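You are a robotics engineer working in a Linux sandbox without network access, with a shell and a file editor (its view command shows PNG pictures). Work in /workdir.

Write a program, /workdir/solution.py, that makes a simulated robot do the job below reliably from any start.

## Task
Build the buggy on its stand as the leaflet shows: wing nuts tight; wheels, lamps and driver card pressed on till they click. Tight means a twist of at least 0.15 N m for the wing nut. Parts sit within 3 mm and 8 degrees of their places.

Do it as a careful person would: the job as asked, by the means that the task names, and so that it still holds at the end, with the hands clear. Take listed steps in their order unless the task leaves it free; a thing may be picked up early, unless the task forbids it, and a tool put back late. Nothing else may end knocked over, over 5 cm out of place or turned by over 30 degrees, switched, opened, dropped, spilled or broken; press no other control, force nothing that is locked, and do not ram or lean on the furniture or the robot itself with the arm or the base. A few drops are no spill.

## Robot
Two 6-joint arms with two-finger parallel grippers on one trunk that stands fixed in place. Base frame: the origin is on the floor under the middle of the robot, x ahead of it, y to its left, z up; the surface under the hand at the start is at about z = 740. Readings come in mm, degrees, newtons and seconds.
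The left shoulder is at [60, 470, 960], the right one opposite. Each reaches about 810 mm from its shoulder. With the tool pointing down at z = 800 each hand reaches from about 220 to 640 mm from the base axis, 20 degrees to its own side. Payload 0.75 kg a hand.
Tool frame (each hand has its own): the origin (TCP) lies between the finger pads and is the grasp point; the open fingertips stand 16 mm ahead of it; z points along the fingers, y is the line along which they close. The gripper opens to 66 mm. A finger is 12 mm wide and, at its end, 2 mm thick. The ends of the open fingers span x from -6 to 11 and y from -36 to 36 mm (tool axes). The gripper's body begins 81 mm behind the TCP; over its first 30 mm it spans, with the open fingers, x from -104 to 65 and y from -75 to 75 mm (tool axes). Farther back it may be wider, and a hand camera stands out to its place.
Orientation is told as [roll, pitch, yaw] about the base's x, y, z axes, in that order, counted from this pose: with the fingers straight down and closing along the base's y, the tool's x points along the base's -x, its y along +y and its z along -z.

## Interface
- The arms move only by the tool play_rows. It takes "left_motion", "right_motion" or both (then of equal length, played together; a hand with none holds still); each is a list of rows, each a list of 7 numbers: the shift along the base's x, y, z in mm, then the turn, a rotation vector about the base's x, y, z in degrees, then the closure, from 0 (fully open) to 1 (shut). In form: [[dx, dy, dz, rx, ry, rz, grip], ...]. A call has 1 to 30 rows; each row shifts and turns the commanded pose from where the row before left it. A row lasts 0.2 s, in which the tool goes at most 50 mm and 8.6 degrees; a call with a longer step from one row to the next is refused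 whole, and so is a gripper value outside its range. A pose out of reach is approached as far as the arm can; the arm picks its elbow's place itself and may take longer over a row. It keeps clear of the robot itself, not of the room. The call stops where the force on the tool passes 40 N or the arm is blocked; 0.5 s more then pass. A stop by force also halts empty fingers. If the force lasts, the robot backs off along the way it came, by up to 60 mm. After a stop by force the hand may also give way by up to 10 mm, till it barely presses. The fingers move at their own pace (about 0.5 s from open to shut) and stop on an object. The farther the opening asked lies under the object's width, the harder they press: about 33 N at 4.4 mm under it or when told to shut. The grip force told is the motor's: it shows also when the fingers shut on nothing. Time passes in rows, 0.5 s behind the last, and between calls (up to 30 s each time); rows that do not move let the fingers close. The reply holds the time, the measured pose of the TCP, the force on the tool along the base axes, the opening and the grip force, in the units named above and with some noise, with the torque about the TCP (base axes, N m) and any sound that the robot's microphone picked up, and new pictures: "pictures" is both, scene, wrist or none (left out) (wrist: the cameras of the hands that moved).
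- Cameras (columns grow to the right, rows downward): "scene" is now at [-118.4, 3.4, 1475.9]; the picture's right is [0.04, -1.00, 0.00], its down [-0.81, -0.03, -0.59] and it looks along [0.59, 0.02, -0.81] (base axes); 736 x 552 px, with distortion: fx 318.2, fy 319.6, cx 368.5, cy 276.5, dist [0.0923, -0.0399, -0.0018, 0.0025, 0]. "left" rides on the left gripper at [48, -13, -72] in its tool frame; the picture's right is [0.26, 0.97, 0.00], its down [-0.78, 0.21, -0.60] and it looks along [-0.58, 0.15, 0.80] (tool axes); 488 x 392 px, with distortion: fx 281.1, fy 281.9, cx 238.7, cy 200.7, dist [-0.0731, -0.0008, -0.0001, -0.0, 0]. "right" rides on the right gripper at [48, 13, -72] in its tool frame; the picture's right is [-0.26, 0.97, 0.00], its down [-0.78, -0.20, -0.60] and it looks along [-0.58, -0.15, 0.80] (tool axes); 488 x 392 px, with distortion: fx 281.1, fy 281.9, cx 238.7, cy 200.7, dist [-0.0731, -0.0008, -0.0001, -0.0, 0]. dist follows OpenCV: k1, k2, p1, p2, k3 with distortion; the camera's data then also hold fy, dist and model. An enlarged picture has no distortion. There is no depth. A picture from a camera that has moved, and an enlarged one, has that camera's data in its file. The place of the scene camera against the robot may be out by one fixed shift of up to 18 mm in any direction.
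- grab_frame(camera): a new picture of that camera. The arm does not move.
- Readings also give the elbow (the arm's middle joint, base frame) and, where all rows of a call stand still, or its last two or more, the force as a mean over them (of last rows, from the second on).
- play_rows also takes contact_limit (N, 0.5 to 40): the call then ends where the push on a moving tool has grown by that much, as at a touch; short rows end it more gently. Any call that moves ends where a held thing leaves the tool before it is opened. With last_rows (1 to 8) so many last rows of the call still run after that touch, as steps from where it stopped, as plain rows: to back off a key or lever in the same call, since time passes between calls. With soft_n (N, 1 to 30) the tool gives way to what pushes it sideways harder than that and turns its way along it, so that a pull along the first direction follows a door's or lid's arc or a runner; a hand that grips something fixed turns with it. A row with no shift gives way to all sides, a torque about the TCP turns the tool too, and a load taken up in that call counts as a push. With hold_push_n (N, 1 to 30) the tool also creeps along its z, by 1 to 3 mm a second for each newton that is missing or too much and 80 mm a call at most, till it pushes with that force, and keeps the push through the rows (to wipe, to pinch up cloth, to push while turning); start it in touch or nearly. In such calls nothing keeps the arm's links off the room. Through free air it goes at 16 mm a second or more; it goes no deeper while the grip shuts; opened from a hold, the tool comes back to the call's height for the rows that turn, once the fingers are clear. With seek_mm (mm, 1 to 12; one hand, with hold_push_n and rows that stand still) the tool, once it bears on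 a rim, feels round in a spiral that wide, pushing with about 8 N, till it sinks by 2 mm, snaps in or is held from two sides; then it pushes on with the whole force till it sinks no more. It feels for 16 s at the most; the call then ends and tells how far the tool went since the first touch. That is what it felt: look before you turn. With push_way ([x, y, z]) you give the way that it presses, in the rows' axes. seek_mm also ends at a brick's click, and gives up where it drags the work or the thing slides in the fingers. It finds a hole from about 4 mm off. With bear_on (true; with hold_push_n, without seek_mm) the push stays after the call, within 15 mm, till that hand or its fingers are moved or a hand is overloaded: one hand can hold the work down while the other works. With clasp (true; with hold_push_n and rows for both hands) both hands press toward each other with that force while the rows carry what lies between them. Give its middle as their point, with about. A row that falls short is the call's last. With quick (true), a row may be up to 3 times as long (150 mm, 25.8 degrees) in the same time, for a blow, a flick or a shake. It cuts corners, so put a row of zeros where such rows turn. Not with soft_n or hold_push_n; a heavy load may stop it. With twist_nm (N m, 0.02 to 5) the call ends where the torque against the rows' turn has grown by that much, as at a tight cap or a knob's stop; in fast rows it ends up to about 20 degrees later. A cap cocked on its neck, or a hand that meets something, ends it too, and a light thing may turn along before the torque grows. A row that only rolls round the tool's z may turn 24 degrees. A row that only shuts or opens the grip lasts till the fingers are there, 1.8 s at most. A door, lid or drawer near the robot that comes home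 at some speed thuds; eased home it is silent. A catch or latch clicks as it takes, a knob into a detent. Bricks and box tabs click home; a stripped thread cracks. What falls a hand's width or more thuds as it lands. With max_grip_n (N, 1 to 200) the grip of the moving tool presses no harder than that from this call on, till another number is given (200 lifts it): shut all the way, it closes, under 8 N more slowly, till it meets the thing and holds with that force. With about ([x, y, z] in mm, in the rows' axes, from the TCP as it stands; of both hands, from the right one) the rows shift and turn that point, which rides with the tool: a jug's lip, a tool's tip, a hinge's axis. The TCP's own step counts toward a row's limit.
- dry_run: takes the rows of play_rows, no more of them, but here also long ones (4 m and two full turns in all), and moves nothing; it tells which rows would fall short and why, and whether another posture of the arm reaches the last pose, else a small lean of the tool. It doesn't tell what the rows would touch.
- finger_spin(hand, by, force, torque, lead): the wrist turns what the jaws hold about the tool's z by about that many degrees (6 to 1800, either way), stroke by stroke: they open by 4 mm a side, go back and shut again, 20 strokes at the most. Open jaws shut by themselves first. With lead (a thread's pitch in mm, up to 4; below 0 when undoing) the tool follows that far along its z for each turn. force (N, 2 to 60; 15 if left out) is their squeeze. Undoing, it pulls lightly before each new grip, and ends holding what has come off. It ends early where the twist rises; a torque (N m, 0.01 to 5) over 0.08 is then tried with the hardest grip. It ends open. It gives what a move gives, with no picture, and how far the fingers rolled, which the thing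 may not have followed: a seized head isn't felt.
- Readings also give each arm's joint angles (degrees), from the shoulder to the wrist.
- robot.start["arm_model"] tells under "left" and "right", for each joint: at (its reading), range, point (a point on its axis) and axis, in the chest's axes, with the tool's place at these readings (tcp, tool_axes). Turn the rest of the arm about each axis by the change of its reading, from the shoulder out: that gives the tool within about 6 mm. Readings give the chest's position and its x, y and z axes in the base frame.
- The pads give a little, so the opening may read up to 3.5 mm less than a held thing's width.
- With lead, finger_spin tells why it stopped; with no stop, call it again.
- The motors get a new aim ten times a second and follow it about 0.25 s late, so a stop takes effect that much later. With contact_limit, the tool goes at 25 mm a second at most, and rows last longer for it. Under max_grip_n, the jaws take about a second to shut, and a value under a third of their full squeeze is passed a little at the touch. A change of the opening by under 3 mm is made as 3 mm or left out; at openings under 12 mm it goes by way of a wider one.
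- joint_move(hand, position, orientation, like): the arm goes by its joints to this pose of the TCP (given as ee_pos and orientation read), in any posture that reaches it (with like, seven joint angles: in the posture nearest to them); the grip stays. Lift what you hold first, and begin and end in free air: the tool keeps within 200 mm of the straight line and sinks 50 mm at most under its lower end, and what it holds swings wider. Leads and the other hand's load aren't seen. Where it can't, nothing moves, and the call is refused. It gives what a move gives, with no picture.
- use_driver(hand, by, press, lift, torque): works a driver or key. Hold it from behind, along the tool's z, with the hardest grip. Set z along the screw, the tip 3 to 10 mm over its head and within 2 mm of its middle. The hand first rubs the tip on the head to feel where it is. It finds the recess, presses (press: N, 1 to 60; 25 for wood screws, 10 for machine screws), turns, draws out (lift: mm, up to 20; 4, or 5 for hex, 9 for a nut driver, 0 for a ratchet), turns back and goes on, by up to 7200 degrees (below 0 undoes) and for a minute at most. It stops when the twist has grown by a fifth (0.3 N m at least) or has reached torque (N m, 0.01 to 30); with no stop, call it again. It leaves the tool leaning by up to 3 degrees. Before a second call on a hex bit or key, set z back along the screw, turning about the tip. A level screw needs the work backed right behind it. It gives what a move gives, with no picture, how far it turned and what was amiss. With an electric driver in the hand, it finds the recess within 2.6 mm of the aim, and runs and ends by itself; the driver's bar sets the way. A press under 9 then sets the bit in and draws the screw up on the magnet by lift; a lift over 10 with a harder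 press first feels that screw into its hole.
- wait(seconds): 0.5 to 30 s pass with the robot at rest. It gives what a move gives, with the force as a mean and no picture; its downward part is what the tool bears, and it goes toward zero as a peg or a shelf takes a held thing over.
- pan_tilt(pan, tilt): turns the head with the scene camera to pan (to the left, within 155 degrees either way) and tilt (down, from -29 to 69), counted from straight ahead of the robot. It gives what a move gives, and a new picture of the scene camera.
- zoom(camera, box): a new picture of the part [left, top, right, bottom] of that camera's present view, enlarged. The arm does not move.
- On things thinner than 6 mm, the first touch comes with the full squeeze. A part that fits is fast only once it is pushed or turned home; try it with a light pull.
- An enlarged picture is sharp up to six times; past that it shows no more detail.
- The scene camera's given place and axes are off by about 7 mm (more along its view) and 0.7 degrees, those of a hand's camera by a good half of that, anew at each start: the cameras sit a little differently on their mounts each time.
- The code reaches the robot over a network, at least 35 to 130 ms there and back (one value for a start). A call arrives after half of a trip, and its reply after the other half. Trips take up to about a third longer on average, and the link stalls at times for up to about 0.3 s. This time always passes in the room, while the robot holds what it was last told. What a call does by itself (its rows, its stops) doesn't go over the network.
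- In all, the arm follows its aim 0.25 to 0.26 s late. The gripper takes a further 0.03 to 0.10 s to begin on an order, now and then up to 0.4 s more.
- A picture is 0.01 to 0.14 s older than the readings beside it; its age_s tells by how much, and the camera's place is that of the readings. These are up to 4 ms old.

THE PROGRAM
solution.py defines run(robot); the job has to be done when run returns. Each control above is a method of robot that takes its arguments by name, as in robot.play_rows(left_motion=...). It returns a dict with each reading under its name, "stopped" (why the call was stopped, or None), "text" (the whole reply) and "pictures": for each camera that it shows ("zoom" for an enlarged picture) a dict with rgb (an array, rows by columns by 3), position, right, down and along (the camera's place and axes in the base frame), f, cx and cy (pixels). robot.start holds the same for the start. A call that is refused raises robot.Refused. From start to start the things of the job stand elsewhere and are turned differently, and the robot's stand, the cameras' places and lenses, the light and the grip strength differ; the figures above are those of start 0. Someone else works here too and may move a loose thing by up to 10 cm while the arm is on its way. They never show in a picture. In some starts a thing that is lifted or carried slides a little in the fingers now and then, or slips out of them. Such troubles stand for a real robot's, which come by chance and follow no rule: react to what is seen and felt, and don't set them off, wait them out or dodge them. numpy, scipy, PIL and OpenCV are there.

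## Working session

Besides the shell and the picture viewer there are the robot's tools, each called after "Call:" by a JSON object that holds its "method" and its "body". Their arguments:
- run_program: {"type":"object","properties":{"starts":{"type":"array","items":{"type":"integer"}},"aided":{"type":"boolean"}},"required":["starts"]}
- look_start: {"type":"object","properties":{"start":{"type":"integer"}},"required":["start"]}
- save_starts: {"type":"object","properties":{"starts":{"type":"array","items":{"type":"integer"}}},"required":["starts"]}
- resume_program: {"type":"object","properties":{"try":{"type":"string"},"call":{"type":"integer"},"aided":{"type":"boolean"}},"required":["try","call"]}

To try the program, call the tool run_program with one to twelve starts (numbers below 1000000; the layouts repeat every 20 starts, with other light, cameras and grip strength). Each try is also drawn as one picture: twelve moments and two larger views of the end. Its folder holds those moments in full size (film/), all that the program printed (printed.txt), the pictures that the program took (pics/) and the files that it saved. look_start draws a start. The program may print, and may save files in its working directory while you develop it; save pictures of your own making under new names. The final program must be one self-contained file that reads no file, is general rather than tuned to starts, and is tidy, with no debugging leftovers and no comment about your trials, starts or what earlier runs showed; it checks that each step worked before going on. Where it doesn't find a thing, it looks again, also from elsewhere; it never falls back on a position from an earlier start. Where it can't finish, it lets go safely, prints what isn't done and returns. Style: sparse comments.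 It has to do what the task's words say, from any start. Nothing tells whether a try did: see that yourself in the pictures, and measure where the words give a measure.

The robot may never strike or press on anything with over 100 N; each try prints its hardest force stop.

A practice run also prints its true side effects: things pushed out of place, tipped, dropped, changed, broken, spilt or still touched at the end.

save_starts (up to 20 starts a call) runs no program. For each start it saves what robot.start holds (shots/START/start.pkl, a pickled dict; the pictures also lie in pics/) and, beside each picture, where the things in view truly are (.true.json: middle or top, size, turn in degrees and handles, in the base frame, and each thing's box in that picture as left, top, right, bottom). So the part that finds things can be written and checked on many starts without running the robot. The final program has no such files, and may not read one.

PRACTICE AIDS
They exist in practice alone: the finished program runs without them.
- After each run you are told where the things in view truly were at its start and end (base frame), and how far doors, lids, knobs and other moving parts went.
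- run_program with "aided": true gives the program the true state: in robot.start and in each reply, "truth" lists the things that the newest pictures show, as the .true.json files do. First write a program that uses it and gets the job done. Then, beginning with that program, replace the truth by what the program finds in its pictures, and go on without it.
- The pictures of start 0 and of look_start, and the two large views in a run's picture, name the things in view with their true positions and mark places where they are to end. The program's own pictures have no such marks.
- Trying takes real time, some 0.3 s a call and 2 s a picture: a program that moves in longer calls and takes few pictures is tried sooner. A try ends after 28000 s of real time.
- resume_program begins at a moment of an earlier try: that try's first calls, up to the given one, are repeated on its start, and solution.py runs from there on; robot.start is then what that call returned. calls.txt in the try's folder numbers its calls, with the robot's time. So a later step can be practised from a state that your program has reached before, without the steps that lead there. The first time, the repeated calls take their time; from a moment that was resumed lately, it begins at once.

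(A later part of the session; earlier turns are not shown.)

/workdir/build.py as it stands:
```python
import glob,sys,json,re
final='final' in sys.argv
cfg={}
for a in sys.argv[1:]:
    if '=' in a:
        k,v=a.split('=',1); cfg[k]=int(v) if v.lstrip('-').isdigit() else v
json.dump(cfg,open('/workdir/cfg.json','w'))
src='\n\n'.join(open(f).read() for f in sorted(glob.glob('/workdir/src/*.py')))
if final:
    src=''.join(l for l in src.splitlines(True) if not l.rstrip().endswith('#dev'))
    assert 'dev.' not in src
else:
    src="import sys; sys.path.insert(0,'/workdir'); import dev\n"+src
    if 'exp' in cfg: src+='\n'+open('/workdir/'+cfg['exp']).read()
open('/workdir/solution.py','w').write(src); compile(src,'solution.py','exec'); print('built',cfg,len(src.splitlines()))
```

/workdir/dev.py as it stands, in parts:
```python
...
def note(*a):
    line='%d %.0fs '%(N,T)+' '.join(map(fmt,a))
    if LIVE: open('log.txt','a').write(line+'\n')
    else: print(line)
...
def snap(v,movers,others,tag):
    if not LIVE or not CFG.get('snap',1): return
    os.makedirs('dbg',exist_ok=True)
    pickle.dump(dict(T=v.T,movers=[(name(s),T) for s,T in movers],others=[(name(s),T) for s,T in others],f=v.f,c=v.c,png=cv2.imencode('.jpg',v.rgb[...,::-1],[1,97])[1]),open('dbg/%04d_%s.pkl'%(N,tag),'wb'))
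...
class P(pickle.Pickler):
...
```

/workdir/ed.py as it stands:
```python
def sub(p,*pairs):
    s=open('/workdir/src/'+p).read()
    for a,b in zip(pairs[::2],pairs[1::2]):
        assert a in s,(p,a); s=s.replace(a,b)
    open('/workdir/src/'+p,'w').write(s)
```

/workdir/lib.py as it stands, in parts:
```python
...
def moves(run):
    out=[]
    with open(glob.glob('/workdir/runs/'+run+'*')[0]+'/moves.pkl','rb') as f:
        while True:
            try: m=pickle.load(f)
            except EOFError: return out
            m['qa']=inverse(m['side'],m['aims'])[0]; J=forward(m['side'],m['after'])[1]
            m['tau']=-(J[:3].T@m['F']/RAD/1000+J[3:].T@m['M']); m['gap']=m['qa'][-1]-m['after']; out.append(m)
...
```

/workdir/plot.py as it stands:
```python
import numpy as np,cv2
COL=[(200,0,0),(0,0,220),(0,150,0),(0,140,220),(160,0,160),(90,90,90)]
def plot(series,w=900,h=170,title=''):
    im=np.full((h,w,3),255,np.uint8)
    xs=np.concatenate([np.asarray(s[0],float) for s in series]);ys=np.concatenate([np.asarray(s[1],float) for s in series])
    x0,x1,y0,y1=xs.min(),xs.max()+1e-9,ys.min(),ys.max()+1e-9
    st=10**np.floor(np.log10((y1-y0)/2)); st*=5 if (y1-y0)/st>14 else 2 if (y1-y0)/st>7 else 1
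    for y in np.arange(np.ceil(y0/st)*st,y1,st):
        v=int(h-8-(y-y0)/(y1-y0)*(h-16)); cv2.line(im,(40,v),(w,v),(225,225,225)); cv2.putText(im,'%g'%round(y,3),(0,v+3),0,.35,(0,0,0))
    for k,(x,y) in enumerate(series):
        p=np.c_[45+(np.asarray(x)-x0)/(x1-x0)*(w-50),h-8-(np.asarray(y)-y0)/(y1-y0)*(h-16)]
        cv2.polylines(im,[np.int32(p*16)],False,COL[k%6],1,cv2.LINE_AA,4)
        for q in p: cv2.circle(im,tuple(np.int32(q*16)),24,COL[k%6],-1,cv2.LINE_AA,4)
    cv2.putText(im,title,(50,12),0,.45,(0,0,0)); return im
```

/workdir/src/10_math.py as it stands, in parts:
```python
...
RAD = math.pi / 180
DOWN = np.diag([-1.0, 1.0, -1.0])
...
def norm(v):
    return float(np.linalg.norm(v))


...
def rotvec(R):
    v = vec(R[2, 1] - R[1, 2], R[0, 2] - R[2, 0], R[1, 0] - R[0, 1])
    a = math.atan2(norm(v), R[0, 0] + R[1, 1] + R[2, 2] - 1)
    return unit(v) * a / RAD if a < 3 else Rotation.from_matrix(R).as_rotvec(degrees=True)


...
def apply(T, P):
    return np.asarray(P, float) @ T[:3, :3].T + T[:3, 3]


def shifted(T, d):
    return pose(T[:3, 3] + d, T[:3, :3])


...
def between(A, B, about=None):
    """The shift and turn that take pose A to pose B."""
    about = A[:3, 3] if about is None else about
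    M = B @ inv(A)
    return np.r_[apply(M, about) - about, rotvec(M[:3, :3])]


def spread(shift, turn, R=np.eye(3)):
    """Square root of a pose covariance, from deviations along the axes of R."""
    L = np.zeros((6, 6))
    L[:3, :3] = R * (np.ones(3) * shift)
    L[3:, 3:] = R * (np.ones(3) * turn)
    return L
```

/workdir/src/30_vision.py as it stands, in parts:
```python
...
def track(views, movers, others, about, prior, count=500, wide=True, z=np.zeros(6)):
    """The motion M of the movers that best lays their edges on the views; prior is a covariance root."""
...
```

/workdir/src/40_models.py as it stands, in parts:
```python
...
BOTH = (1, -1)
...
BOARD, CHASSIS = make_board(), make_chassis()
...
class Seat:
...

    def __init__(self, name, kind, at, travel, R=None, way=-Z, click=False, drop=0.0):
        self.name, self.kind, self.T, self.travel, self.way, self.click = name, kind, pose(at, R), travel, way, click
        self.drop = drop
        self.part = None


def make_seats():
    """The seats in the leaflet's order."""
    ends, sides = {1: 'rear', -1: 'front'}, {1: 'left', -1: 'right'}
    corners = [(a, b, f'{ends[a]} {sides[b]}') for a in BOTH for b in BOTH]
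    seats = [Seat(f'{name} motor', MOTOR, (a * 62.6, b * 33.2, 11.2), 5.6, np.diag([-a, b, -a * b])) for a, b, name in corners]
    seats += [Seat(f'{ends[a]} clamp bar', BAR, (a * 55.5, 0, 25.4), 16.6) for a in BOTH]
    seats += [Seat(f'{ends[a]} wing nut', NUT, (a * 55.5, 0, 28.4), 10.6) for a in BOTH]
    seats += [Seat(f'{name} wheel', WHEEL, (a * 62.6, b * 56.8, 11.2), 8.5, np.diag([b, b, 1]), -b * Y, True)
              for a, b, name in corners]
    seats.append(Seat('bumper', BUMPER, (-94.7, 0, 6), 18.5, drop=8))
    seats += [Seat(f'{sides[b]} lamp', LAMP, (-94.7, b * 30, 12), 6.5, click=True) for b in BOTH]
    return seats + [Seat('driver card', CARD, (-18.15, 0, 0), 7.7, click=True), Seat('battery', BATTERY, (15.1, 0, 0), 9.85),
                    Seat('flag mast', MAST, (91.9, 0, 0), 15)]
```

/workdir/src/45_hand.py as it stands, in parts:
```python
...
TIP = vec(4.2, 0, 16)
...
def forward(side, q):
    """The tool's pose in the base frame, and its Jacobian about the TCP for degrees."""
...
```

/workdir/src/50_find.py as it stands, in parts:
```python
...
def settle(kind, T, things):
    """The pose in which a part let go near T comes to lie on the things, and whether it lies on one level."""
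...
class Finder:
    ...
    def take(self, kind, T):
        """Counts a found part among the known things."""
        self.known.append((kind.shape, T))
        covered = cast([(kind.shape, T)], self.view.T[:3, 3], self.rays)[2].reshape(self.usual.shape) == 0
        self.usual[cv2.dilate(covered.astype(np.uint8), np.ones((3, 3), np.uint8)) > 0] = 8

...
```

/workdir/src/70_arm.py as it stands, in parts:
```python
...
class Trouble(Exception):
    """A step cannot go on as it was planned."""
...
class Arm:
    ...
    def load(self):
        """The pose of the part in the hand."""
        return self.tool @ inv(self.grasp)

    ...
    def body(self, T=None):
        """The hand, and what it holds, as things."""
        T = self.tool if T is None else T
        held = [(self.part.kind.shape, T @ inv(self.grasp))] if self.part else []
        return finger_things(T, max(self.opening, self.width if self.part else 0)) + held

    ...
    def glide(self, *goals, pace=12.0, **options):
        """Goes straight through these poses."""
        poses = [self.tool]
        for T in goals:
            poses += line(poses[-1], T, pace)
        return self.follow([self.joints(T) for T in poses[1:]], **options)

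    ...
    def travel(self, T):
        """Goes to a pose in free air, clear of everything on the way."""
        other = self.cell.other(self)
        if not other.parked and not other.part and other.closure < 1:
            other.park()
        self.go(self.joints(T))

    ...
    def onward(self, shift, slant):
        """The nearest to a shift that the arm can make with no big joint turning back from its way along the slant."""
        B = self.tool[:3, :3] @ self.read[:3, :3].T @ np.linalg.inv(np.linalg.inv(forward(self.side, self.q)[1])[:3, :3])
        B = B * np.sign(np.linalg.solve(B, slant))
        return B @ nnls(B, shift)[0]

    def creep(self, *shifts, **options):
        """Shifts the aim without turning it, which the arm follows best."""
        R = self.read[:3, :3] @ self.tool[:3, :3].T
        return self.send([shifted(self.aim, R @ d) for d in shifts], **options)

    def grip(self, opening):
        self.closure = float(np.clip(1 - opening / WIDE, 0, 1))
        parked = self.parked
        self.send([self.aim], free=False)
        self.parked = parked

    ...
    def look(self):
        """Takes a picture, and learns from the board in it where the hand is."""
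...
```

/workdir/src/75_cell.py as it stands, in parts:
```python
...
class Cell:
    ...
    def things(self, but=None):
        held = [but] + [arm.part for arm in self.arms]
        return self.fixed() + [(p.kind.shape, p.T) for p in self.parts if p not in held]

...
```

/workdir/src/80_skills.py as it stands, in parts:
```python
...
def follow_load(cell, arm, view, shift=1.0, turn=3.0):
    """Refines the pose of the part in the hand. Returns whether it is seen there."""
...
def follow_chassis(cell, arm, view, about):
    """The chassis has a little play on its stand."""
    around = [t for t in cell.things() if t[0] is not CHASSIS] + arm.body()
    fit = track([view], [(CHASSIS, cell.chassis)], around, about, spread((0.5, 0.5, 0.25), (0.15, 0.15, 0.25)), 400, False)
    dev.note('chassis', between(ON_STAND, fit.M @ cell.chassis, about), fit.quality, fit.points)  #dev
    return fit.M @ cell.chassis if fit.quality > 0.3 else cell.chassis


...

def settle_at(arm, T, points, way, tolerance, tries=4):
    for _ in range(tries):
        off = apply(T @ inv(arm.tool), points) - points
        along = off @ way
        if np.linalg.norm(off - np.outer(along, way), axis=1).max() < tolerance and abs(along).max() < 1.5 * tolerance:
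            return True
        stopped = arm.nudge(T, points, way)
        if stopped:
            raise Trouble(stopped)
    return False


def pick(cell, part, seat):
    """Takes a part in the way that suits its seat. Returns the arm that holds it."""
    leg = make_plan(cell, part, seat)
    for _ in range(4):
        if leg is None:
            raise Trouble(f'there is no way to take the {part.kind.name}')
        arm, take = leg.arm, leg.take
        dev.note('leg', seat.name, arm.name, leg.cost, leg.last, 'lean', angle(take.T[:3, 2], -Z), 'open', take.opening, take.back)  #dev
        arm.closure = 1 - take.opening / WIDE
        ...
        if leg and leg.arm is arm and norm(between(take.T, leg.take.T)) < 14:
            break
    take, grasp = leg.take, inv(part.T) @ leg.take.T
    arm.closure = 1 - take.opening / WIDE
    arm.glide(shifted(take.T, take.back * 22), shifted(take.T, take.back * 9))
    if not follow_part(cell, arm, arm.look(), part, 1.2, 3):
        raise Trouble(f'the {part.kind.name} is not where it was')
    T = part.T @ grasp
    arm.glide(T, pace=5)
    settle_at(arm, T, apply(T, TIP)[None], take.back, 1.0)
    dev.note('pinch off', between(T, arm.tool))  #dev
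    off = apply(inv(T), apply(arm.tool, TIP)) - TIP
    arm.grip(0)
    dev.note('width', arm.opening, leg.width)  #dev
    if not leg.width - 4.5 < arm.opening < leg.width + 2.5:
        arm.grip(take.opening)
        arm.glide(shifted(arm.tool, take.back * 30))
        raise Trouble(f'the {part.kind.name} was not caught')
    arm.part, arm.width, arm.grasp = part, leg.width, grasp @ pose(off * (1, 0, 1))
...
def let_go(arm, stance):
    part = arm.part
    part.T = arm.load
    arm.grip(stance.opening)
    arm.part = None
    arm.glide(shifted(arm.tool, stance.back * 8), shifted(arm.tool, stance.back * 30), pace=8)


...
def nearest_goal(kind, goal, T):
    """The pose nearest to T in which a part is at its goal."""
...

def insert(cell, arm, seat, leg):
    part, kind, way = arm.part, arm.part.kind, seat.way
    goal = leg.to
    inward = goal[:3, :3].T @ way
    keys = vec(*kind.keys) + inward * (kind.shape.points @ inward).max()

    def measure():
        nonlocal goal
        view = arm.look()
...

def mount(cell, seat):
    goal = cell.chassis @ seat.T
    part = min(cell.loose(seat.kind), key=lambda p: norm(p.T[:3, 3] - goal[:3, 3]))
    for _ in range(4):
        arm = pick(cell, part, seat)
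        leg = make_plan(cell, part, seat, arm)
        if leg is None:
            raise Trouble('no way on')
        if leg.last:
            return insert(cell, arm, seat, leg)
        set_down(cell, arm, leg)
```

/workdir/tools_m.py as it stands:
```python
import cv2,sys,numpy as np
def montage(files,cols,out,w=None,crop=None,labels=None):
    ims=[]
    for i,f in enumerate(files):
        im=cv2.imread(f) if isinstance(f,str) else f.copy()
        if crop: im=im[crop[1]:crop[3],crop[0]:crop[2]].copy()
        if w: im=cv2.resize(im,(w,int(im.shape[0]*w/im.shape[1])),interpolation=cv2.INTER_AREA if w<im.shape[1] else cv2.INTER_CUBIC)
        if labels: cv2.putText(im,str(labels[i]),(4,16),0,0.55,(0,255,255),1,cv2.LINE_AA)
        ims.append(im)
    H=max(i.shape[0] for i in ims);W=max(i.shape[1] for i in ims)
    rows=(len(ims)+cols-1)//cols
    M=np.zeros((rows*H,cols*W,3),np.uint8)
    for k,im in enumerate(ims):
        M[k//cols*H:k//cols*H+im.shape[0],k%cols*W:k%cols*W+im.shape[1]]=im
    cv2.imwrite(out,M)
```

View /workdir/tmp/a.png

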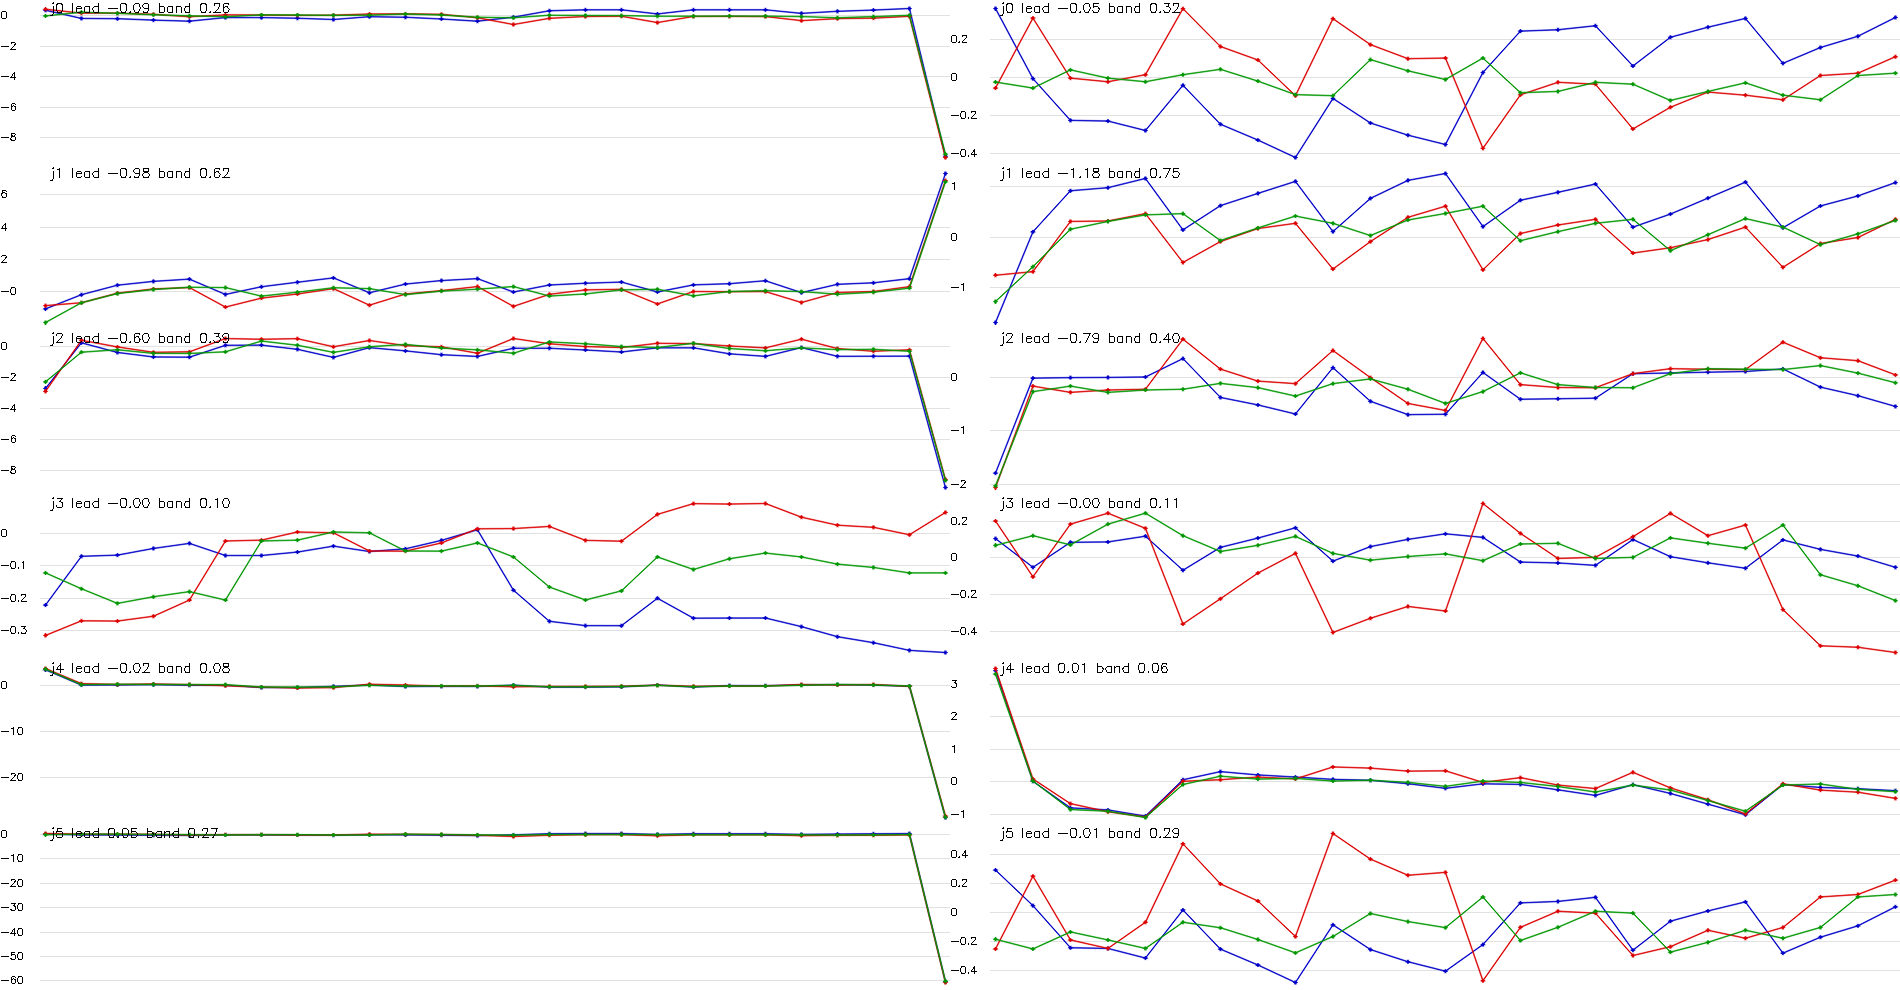

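```bash
cd /workdir && export OMP_NUM_THREADS=1 && cat > t34.py <<'E'
from lib import *
from plot import plot
cols=[]
for run,tag in(('016','jm'),('016','rw'),('017','r1')):
    L=pickle.load(open('runs/%s_start0/e.pkl'%run,'rb'))
    M=[l for l in L if l[0]==tag]; n=np.arange(len(M)); qa=np.array([m[1] for m in M]); q=np.array([m[2] for m in M])
    cols.append(np.vstack([plot([(n,qa[:,j]-qa[:,j].mean()),(n,q[:,j]-q[:,j].mean())],w=630,h=165,title='%s j%d'%(tag,j)) for j in range(6)]))
cv2.imwrite('tmp/a.png',np.hstack(cols))
E
python t34.py
```

```text
(no output)
```

View /workdir/tmp/a.png

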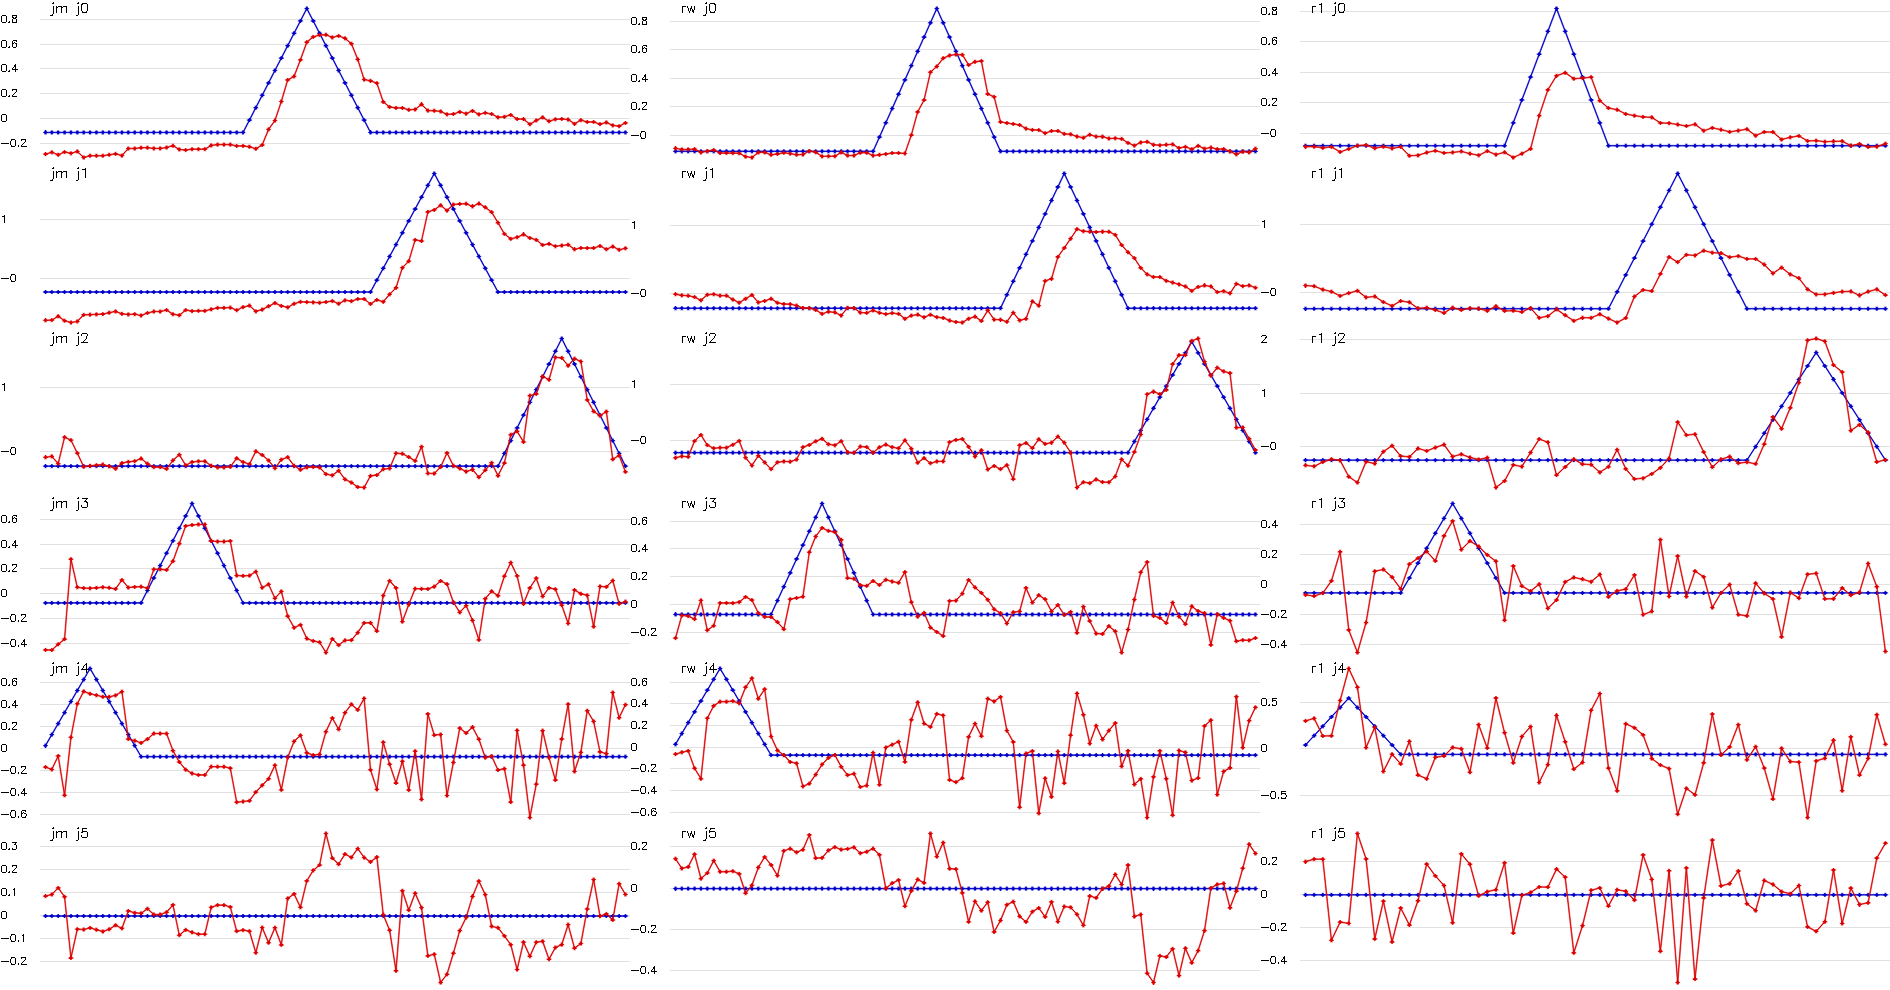

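```bash
cd /workdir && export OMP_NUM_THREADS=1 && cat > t35.py <<'E'
from lib import *
D=[]
for r in sorted(glob.glob('runs/015*')+glob.glob('runs/019*')):
    last={}
    for m in moves(os.path.basename(r)):
        if m['free'] and norm(between(m['aims'][0],m['aims'][-1])[3:])+sum(norm(between(a,b)[3:]) for a,b in zip(m['aims'],m['aims'][1:]))>1e-4 and abs(m['gap']).max()<3: D.append((m['side'],m['qa'][-1],m['after']))
n1=len(D)
for run in('016','017'):
    D+=[(1,l[1],l[2]) for l in pickle.load(open('runs/%s_start0/e.pkl'%run,'rb'))]
print(n1,len(D))
E=[];F=[]
for sd,a,b in D:
    T,J=forward(sd,a); dw=(b-a)[3:]; d=np.r_[-np.linalg.solve(J[:3,:3],J[:3,3:]@dw),dw]; E.append(J[3:]@d)
    R=T[:3,:3]; f={}
    for nm,M in(('D',R@DOWN),('R',R)):
        for c in('xyz','XYZ','zyz'):
            for k,v in enumerate(Rotation.from_matrix(M).as_euler(c,degrees=True)): f[nm+c+str(k)]=v
        for k,v in enumerate(Rotation.from_matrix(M).as_quat(canonical=True)): f[nm+'q%d'%k]=v/RAD
        for k,v in enumerate(rotvec(M)): f[nm+'v%d'%k]=v
    for k,v in enumerate(R.ravel()): f['m%d'%k]=v/RAD
    for k,v in enumerate(T[:3,3]): f['p%d'%k]=v/4
    for k,v in enumerate(a): f['j%d'%k]=v
    F.append(f)
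E=np.array(E); 
for name,sl in(('varied',slice(0,n1)),('016',slice(n1,None))):
    e=np.clip(E[sl]-np.median(E[sl],0),-.6,.6); print(name,e.std(0)); res=[]
    fr=np.arange(.5,8,.001)
    for k in F[0]:
        v=np.array([f[k] for f in F])[sl]; P=abs(np.exp(2j*np.pi*fr[:,None]*v)@e)**2/(e**2).sum(0)
        i,j=np.unravel_index(P.argmax(),P.shape); res.append((P[i,j].round(1),k,(1/fr[i]).round(4),j))
    print(*sorted(res)[::-1][:10],sep='\n')
E
python t35.py 2>&1 | sed 's/np.float64//g;s/np.int64//g'
```

```text
165 558
varied [0.18 0.18 0.28]
((16.6), 'Dzyz0', (0.9497), (0))
((16.4), 'Rzyz0', (0.8045), (2))
((16.1), 'RXYZ2', (0.4617), (2))
((14.8), 'Dzyz2', (1.0604), (2))
((14.8), 'Dxyz2', (0.731), (1))
((13.9), 'Rzyz2', (0.996), (0))
((12.8), 'Rq2', (0.2903), (0))
((12.4), 'Rv2', (0.5797), (0))
((11.8), 'Rxyz2', (0.7128), (1))
((11.6), 'DXYZ2', (0.4769), (2))
016 [0.12 0.2  0.24]
((132.9), 'j5', (0.1507), (2))
((73.8), 'j3', (0.1996), (2))
((51.3), 'j2', (0.2009), (2))
((50.6), 'j4', (0.125), (2))
((36.4), 'm7', (0.1261), (2))
((35.4), 'Rxyz0', (0.1725), (2))
((35.4), 'Dxyz0', (0.1725), (2))
((32.9), 'j0', (0.1255), (2))
((30.8), 'Rxyz1', (0.1812), (2))
((30.8), 'Dxyz1', (0.1812), (2))
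```

```bash
cd /workdir
python - <<'E'
s=open('src/80_skills.py').read()
a=s.index('def settle_at('); b=s.index('def pick(')
s=s[:a]+s[b:]
s=s.replace("""    arm.glide(T, pace=5)
    settle_at(arm, T, apply(T, TIP)[None], take.back, 1.0)
""","""    arm.glide(shifted(T, take.back * 1.5), pace=4)
    arm.settle(T, take.back)
""")
a=s.index('def insert('); b=s.index('def mount(')
s=s[:a]+'''class Fitting:
    """Brings the part in an arm's hand into its seat. Heights count from where it enters, against the seat's way."""

    def __init__(self, cell, arm, seat, goal):
        self.cell, self.arm, self.seat, self.goal, self.way = cell, arm, seat, goal, seat.way
        inward = goal[:3, :3].T @ self.way
        self.keys = seat.kind.keys + inward * (seat.kind.shape.points @ inward).max()

    def at(self, height, aside=0.0):
        return shifted(self.goal, aside - self.way * (self.seat.travel + height)) @ self.arm.grasp

    @property
    def offsets(self):
        return apply(self.arm.load, self.keys) - apply(self.goal, self.keys) + self.way * self.seat.travel

    @property
    def height(self):
        return float(-self.offsets.mean(0) @ self.way)

    def state(self, tag):  #dev
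        off = self.offsets  #dev
        dev.note('  ', tag, 'aside', (off - np.outer(off @ self.way, self.way)).mean(0), 'h', -off @ self.way, 'turn', between(self.goal, self.arm.load)[3:], 'F', self.arm.force)  #dev

    def measure(self):
        cell, arm = self.cell, self.arm
        view = arm.look()
        follow_load(cell, arm, view)
        chassis = follow_chassis(cell, arm, view, self.goal[:3, 3])
        self.goal = nearest_goal(self.seat.kind, chassis @ self.seat.T, arm.load)
        dev.snap(view, arm.body()[2:] + [(CHASSIS, chassis)], [t for t in cell.things() if t[0] is not CHASSIS] + arm.body()[:2], 'ins')  #dev
        self.state('seen')  #dev

    def come(self):
        self.arm.travel(shifted(self.at(8), Z * 14))
        self.measure()

    def enter(self, depth=1.2):
        """Tries lightly, again and again, till the part has gone in by `depth`."""
        arm, way = self.arm, self.way
        rng = np.random.default_rng(0)
        for attempt in range(40):
            slant = arm.slant(self.goal[:3, 3], way, BOTH[attempt // 6 % 2])
            aside = np.cross(way, rng.normal(size=3)) * min(0.6, 0.03 * attempt)
            lift = [shifted(arm.tool, -way * 5)] if self.height < 3 else []
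            arm.glide(*lift, self.at(0, aside - slant * 8), self.at(0, aside - slant * 4.5), pace=5)
            self.state('glide')  #dev
            if attempt % 3 == 0:
                self.measure()
            for _ in range(3):
                if self.height > 2.2:
                    arm.creep(arm.onward(aside - slant * max(1.4, self.height - 4) - self.offsets.mean(0), slant))
                    self.state('creep')  #dev
            step = arm.onward(aside - self.offsets.mean(0), slant)
            miss = self.offsets + step - aside
            if self.height > -depth and np.linalg.norm(np.cross(miss, way), axis=1).max() > self.seat.room + 0.6:
                continue
            arm.creep(step + way * (depth + 2))
            self.state('stroke')  #dev
            if self.height < -depth:
                self.measure()
                if self.height < -depth:
                    dev.note('ENTERED', self.seat.name, attempt)  #dev
                    return
        raise Trouble(f'the {self.seat.name} does not go in')


def insert(cell, arm, seat, leg):
    part, kind = arm.part, arm.part.kind
    fitting = Fitting(cell, arm, seat, leg.to)
    fitting.come()
    fitting.enter()
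    arm.glide(fitting.at(seat.drop - seat.travel - 1.5), pace=4)
    fitting.measure()
    let_go(arm, leg.leave)
    view, goal = arm.look(), fitting.goal
    fit = track([view], [(kind.shape, goal)], cell.things(part) + arm.body(), goal[:3, 3], spread(1.5, 2), 300)
    part.T = fit.M @ goal
    dev.note('PLACED', seat.name, between(goal, part.T), fit.quality)  #dev
    dev.snap(view, [(kind.shape, part.T)], cell.things(part) + arm.body(), 'placed')  #dev
    part.seat, seat.part = seat, part


'''+s[b:]
open('src/80_skills.py','w').write(s)
from ed import sub
sub('70_arm.py','''    def grip(self, opening):''','''    def settle(self, T, back, tolerance=1.1):
        """Brings the fingertips, which have come in against `back`, to their place at T."""
        for _ in range(4):
            off = apply(T, TIP) - apply(self.tool, TIP)
            if norm(off) < tolerance:
                return
            if norm(np.cross(off, back)) < 0.7 * tolerance and off @ back < 0:
                self.creep(-back * norm(off))
            else:
                self.glide(T)

    def grip(self, opening):''')
sub('40_models.py',"click=False, drop=0.0):","click=False, drop=0.0, room=0.5):","        self.drop = drop\n","        self.drop, self.room = drop, room\n",
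 "np.diag([-a, b, -a * b]))","np.diag([-a, b, -a * b]), room=1.2)")
E
python build.py upto=6
```

```text
built {'upto': 6} 1795
```

Call:
{"method": "run_program", "body": {"starts": [0,4,6,12]}}

```text
start 0: the program ran to its end; ended at 262 s after 190 calls; force stops 0; side effects: none; picture: runs/020_start0/film.png
truly, at the start (base frame, mm): yellow drive motor middle [405.0, 282.0, 760.0], turned 0.0 degrees; yellow drive motor middle [534.0, 282.0, 760.0], turned -180.0 degrees; yellow drive motor middle [406.0, -182.0, 760.0], turned 0.0 degrees; yellow drive motor middle [535.0, -182.0, 760.0], turned -180.0 degrees; teal clamp bar middle [457.0, 390.0, 760.0], turned -90.0 degrees; teal clamp bar middle [509.0, 390.0, 760.0], turned -90.0 degrees; grey bumper middle [562.0, 460.0, 755.0], turned -123.0 degrees; block battery middle [489.0, -230.0, 773.0], turned 120.0 degrees; flag mast middle [580.0, -303.0, 801.0], turned -90.0 degrees; red wheel middle [363.0, 184.0, 775.0], turned 0.0 degrees; red wheel middle [453.0, 184.0, 775.0], turned -180.0 degrees; red wheel middle [364.0, -84.0, 775.0], turned 0.0 degrees; red wheel middle [454.0, -84.0, 775.0], turned -180.0 degrees; wing nut middle [355.0, 415.0, 755.0], turned 162.0 degrees; amber lamp middle [254.0, -290.0, 747.0], turned 82.0 degrees; wing nut middle [409.0, 351.0, 755.0], turned -34.0 degrees
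truly, at the end (base frame, mm): yellow drive motor middle [444.0, 90.0, 781.0], turned 0.0 degrees; yellow drive motor middle [527.0, 90.0, 781.0], turned -180.0 degrees; yellow drive motor middle [445.0, 11.0, 781.0], turned 0.0 degrees; yellow drive motor middle [527.0, 11.0, 781.0], turned -180.0 degrees; teal clamp bar middle [431.0, 50.0, 795.0], turned -90.0 degrees; teal clamp bar middle [541.0, 51.0, 795.0], turned 90.0 degrees; grey bumper middle [562.0, 460.0, 755.0], turned -123.0 degrees; block battery middle [489.0, -230.0, 773.0], turned 120.0 degrees; flag mast middle [580.0, -303.0, 801.0], turned -90.0 degrees; red wheel middle [363.0, 184.0, 775.0], turned 0.0 degrees; red wheel middle [453.0, 184.0, 775.0], turned -180.0 degrees; red wheel middle [364.0, -84.0, 775.0], turned 0.0 degrees; red wheel middle [454.0, -84.0, 775.0], turned -180.0 degrees; wing nut middle [355.0, 415.0, 755.0], turned 162.0 degrees; amber lamp middle [254.0, -290.0, 747.0], turned 82.0 degrees; wing nut middle [409.0, 351.0, 755.0], turned -34.0 degrees

start 4: the program ran to its end; ended at 252 s after 198 calls; force stops 0; side effects: none; picture: runs/020_start4/film.png
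truly, at the start (base frame, mm): yellow drive motor middle [405.0, 232.0, 760.0], turned 0.0 degrees; yellow drive motor middle [535.0, 232.0, 760.0], turned 180.0 degrees; yellow drive motor middle [405.0, -232.0, 760.0], turned 0.0 degrees; yellow drive motor middle [535.0, -232.0, 760.0], turned -180.0 degrees; teal clamp bar middle [457.0, 340.0, 760.0], turned -90.0 degrees; teal clamp bar middle [509.0, 340.0, 760.0], turned -90.0 degrees; grey bumper middle [336.0, 327.0, 755.0], turned 84.0 degrees; block battery middle [473.0, -274.0, 773.0], turned 70.0 degrees; flag mast middle [580.0, -353.0, 801.0], turned -90.0 degrees; red wheel middle [363.0, 134.0, 775.0], turned 0.0 degrees; red wheel middle [453.0, 134.0, 775.0], turned -180.0 degrees; red wheel middle [363.0, -134.0, 775.0], turned 0.0 degrees; red wheel middle [453.0, -134.0, 775.0], turned 180.0 degrees; wing nut middle [416.0, 388.0, 755.0], turned 143.0 degrees; amber lamp middle [300.0, -330.0, 756.0], turned 96.0 degrees; wing nut middle [566.0, 320.0, 755.0], turned -8.0 degrees
truly, at the end (base frame, mm): yellow drive motor middle [443.0, 39.0, 781.0], turned 0.0 degrees; yellow drive motor middle [526.0, 40.0, 781.0], turned -180.0 degrees; yellow drive motor middle [444.0, -40.0, 781.0], turned 0.0 degrees; yellow drive motor middle [527.0, -39.0, 781.0], turned 180.0 degrees; teal clamp bar middle [429.0, 0.0, 795.0], turned -90.0 degrees; teal clamp bar middle [539.0, 0.0, 795.0], turned -90.0 degrees; grey bumper middle [336.0, 327.0, 755.0], turned 84.0 degrees; block battery middle [473.0, -274.0, 773.0], turned 70.0 degrees; flag mast middle [580.0, -353.0, 801.0], turned -90.0 degrees; red wheel middle [363.0, 134.0, 775.0], turned 0.0 degrees; red wheel middle [453.0, 134.0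, 775.0], turned 180.0 degrees; red wheel middle [363.0, -134.0, 775.0], turned 0.0 degrees; red wheel middle [453.0, -134.0, 775.0], turned -180.0 degrees; wing nut middle [416.0, 388.0, 755.0], turned 143.0 degrees; amber lamp middle [300.0, -330.0, 756.0], turned 96.0 degrees; wing nut middle [566.0, 320.0, 755.0], turned -8.0 degrees

start 6: the program crashed; ended at 61 s after 36 calls; force stops 0; side effects: none; picture: runs/020_start6/film.png
truly, at the start (base frame, mm): yellow drive motor middle [505.0, 332.0, 760.0], turned 0.0 degrees; yellow drive motor middle [635.0, 332.0, 760.0], turned 180.0 degrees; yellow drive motor middle [505.0, -132.0, 760.0], turned 0.0 degrees; yellow drive motor middle [635.0, -132.0, 760.0], turned -180.0 degrees; teal clamp bar middle [557.0, 440.0, 760.0], turned -90.0 degrees; teal clamp bar middle [609.0, 440.0, 760.0], turned -90.0 degrees; grey bumper middle [740.0, 434.0, 754.0], turned 46.0 degrees; block battery middle [553.0, -174.0, 773.0], turned 176.0 degrees; flag mast middle [680.0, -253.0, 801.0], turned -90.0 degrees; red wheel middle [463.0, 234.0, 775.0], turned 0.0 degrees; red wheel middle [553.0, 234.0, 775.0], turned -180.0 degrees; red wheel middle [463.0, -34.0, 775.0], turned 0.0 degrees; red wheel middle [553.0, -34.0, 775.0], turned 180.0 degrees; wing nut middle [459.0, 396.0, 755.0], turned 161.0 degrees; amber lamp middle [401.0, -196.0, 756.0], turned -180.0 degrees; wing nut middle [524.0, 373.0, 755.0], turned -9.0 degrees
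truly, at the end (base frame, mm): yellow drive motor middle [506.0, 332.0, 760.0], turned 0.0 degrees; yellow drive motor middle [627.0, 140.0, 781.0], turned -180.0 degrees; yellow drive motor middle [506.0, -132.0, 760.0], turned 0.0 degrees; yellow drive motor middle [635.0, -132.0, 760.0], turned 180.0 degrees; teal clamp bar middle [557.0, 440.0, 760.0], turned -90.0 degrees; teal clamp bar middle [609.0, 440.0, 760.0], turned -90.0 degrees; grey bumper middle [740.0, 434.0, 754.0], turned 46.0 degrees; block battery middle [553.0, -174.0, 773.0], turned 176.0 degrees; flag mast middle [680.0, -253.0, 801.0], turned -90.0 degrees; red wheel middle [463.0, 234.0, 775.0], turned 0.0 degrees; red wheel middle [553.0, 234.0, 775.0], turned 180.0 degrees; red wheel middle [463.0, -34.0, 775.0], turned 0.0 degrees; red wheel middle [553.0, -34.0, 775.0], turned -180.0 degrees; wing nut middle [459.0, 396.0, 755.0], turned 161.0 degrees; amber lamp middle [401.0, -196.0, 756.0], turned -180.0 degrees; wing nut middle [524.0, 373.0, 755.0], turned -9.0 degrees
Traceback (most recent call last):
  File "solution.py", line 1794, in run
    mount(cell, seat)
    ~~~~~^^^^^^^^^^^^
  File "solution.py", line 1773, in mount
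    arm = pick(cell, part, seat)
  File "solution.py", line 1624, in pick
    raise Trouble(f'there is no way to take the {part.kind.name}')
<run_path>.Trouble: there is no way to take the motor

start 12: the program ran to its end; ended at 208 s after 157 calls; force stops 0; side effects: none; picture: runs/020_start12/film.png
truly, at the start (base frame, mm): yellow drive motor middle [355.0, 282.0, 760.0], turned 0.0 degrees; yellow drive motor middle [485.0, 282.0, 760.0], turned 180.0 degrees; yellow drive motor middle [355.0, -182.0, 760.0], turned 0.0 degrees; yellow drive motor middle [485.0, -182.0, 760.0], turned -180.0 degrees; teal clamp bar middle [407.0, 390.0, 760.0], turned -90.0 degrees; teal clamp bar middle [459.0, 390.0, 760.0], turned -90.0 degrees; grey bumper middle [479.0, 467.0, 755.0], turned 180.0 degrees; block battery middle [409.0, -246.0, 773.0], turned 46.0 degrees; flag mast middle [530.0, -303.0, 801.0], turned -90.0 degrees; red wheel middle [313.0, 184.0, 775.0], turned 0.0 degrees; red wheel middle [403.0, 184.0, 775.0], turned -180.0 degrees; red wheel middle [313.0, -84.0, 775.0], turned 0.0 degrees; red wheel middle [403.0, -84.0, 775.0], turned 180.0 degrees; wing nut middle [371.0, 399.0, 755.0], turned -50.0 degrees; amber lamp middle [373.0, -368.0, 756.0], turned -81.0 degrees; wing nut middle [307.0, 403.0, 755.0], turned -132.0 degrees
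truly, at the end (base frame, mm): yellow drive motor middle [394.0, 90.0, 781.0], turned 0.0 degrees; yellow drive motor middle [477.0, 90.0, 781.0], turned 180.0 degrees; yellow drive motor middle [395.0, 10.0, 781.0], turned 0.0 degrees; yellow drive motor middle [477.0, 10.0, 781.0], turned 180.0 degrees; teal clamp bar middle [381.0, 49.0, 795.0], turned 90.0 degrees; teal clamp bar middle [490.0, 50.0, 795.0], turned -90.0 degrees; grey bumper middle [479.0, 467.0, 755.0], turned 179.0 degrees; block battery middle [409.0, -246.0, 773.0], turned 46.0 degrees; flag mast middle [530.0, -303.0, 801.0], turned -90.0 degrees; red wheel middle [313.0, 184.0, 775.0], turned 0.0 degrees; red wheel middle [403.0, 184.0, 775.0], turned 180.0 degrees; red wheel middle [313.0, -84.0, 775.0], turned 0.0 degrees; red wheel middle [403.0, -84.0, 775.0], turned -180.0 degrees; wing nut middle [371.0, 399.0, 755.0], turned -50.0 degrees; amber lamp middle [373.0, -368.0, 756.0], turned -81.0 degrees; wing nut middle [307.0, 403.0, 755.0], turned -132.0 degrees
```

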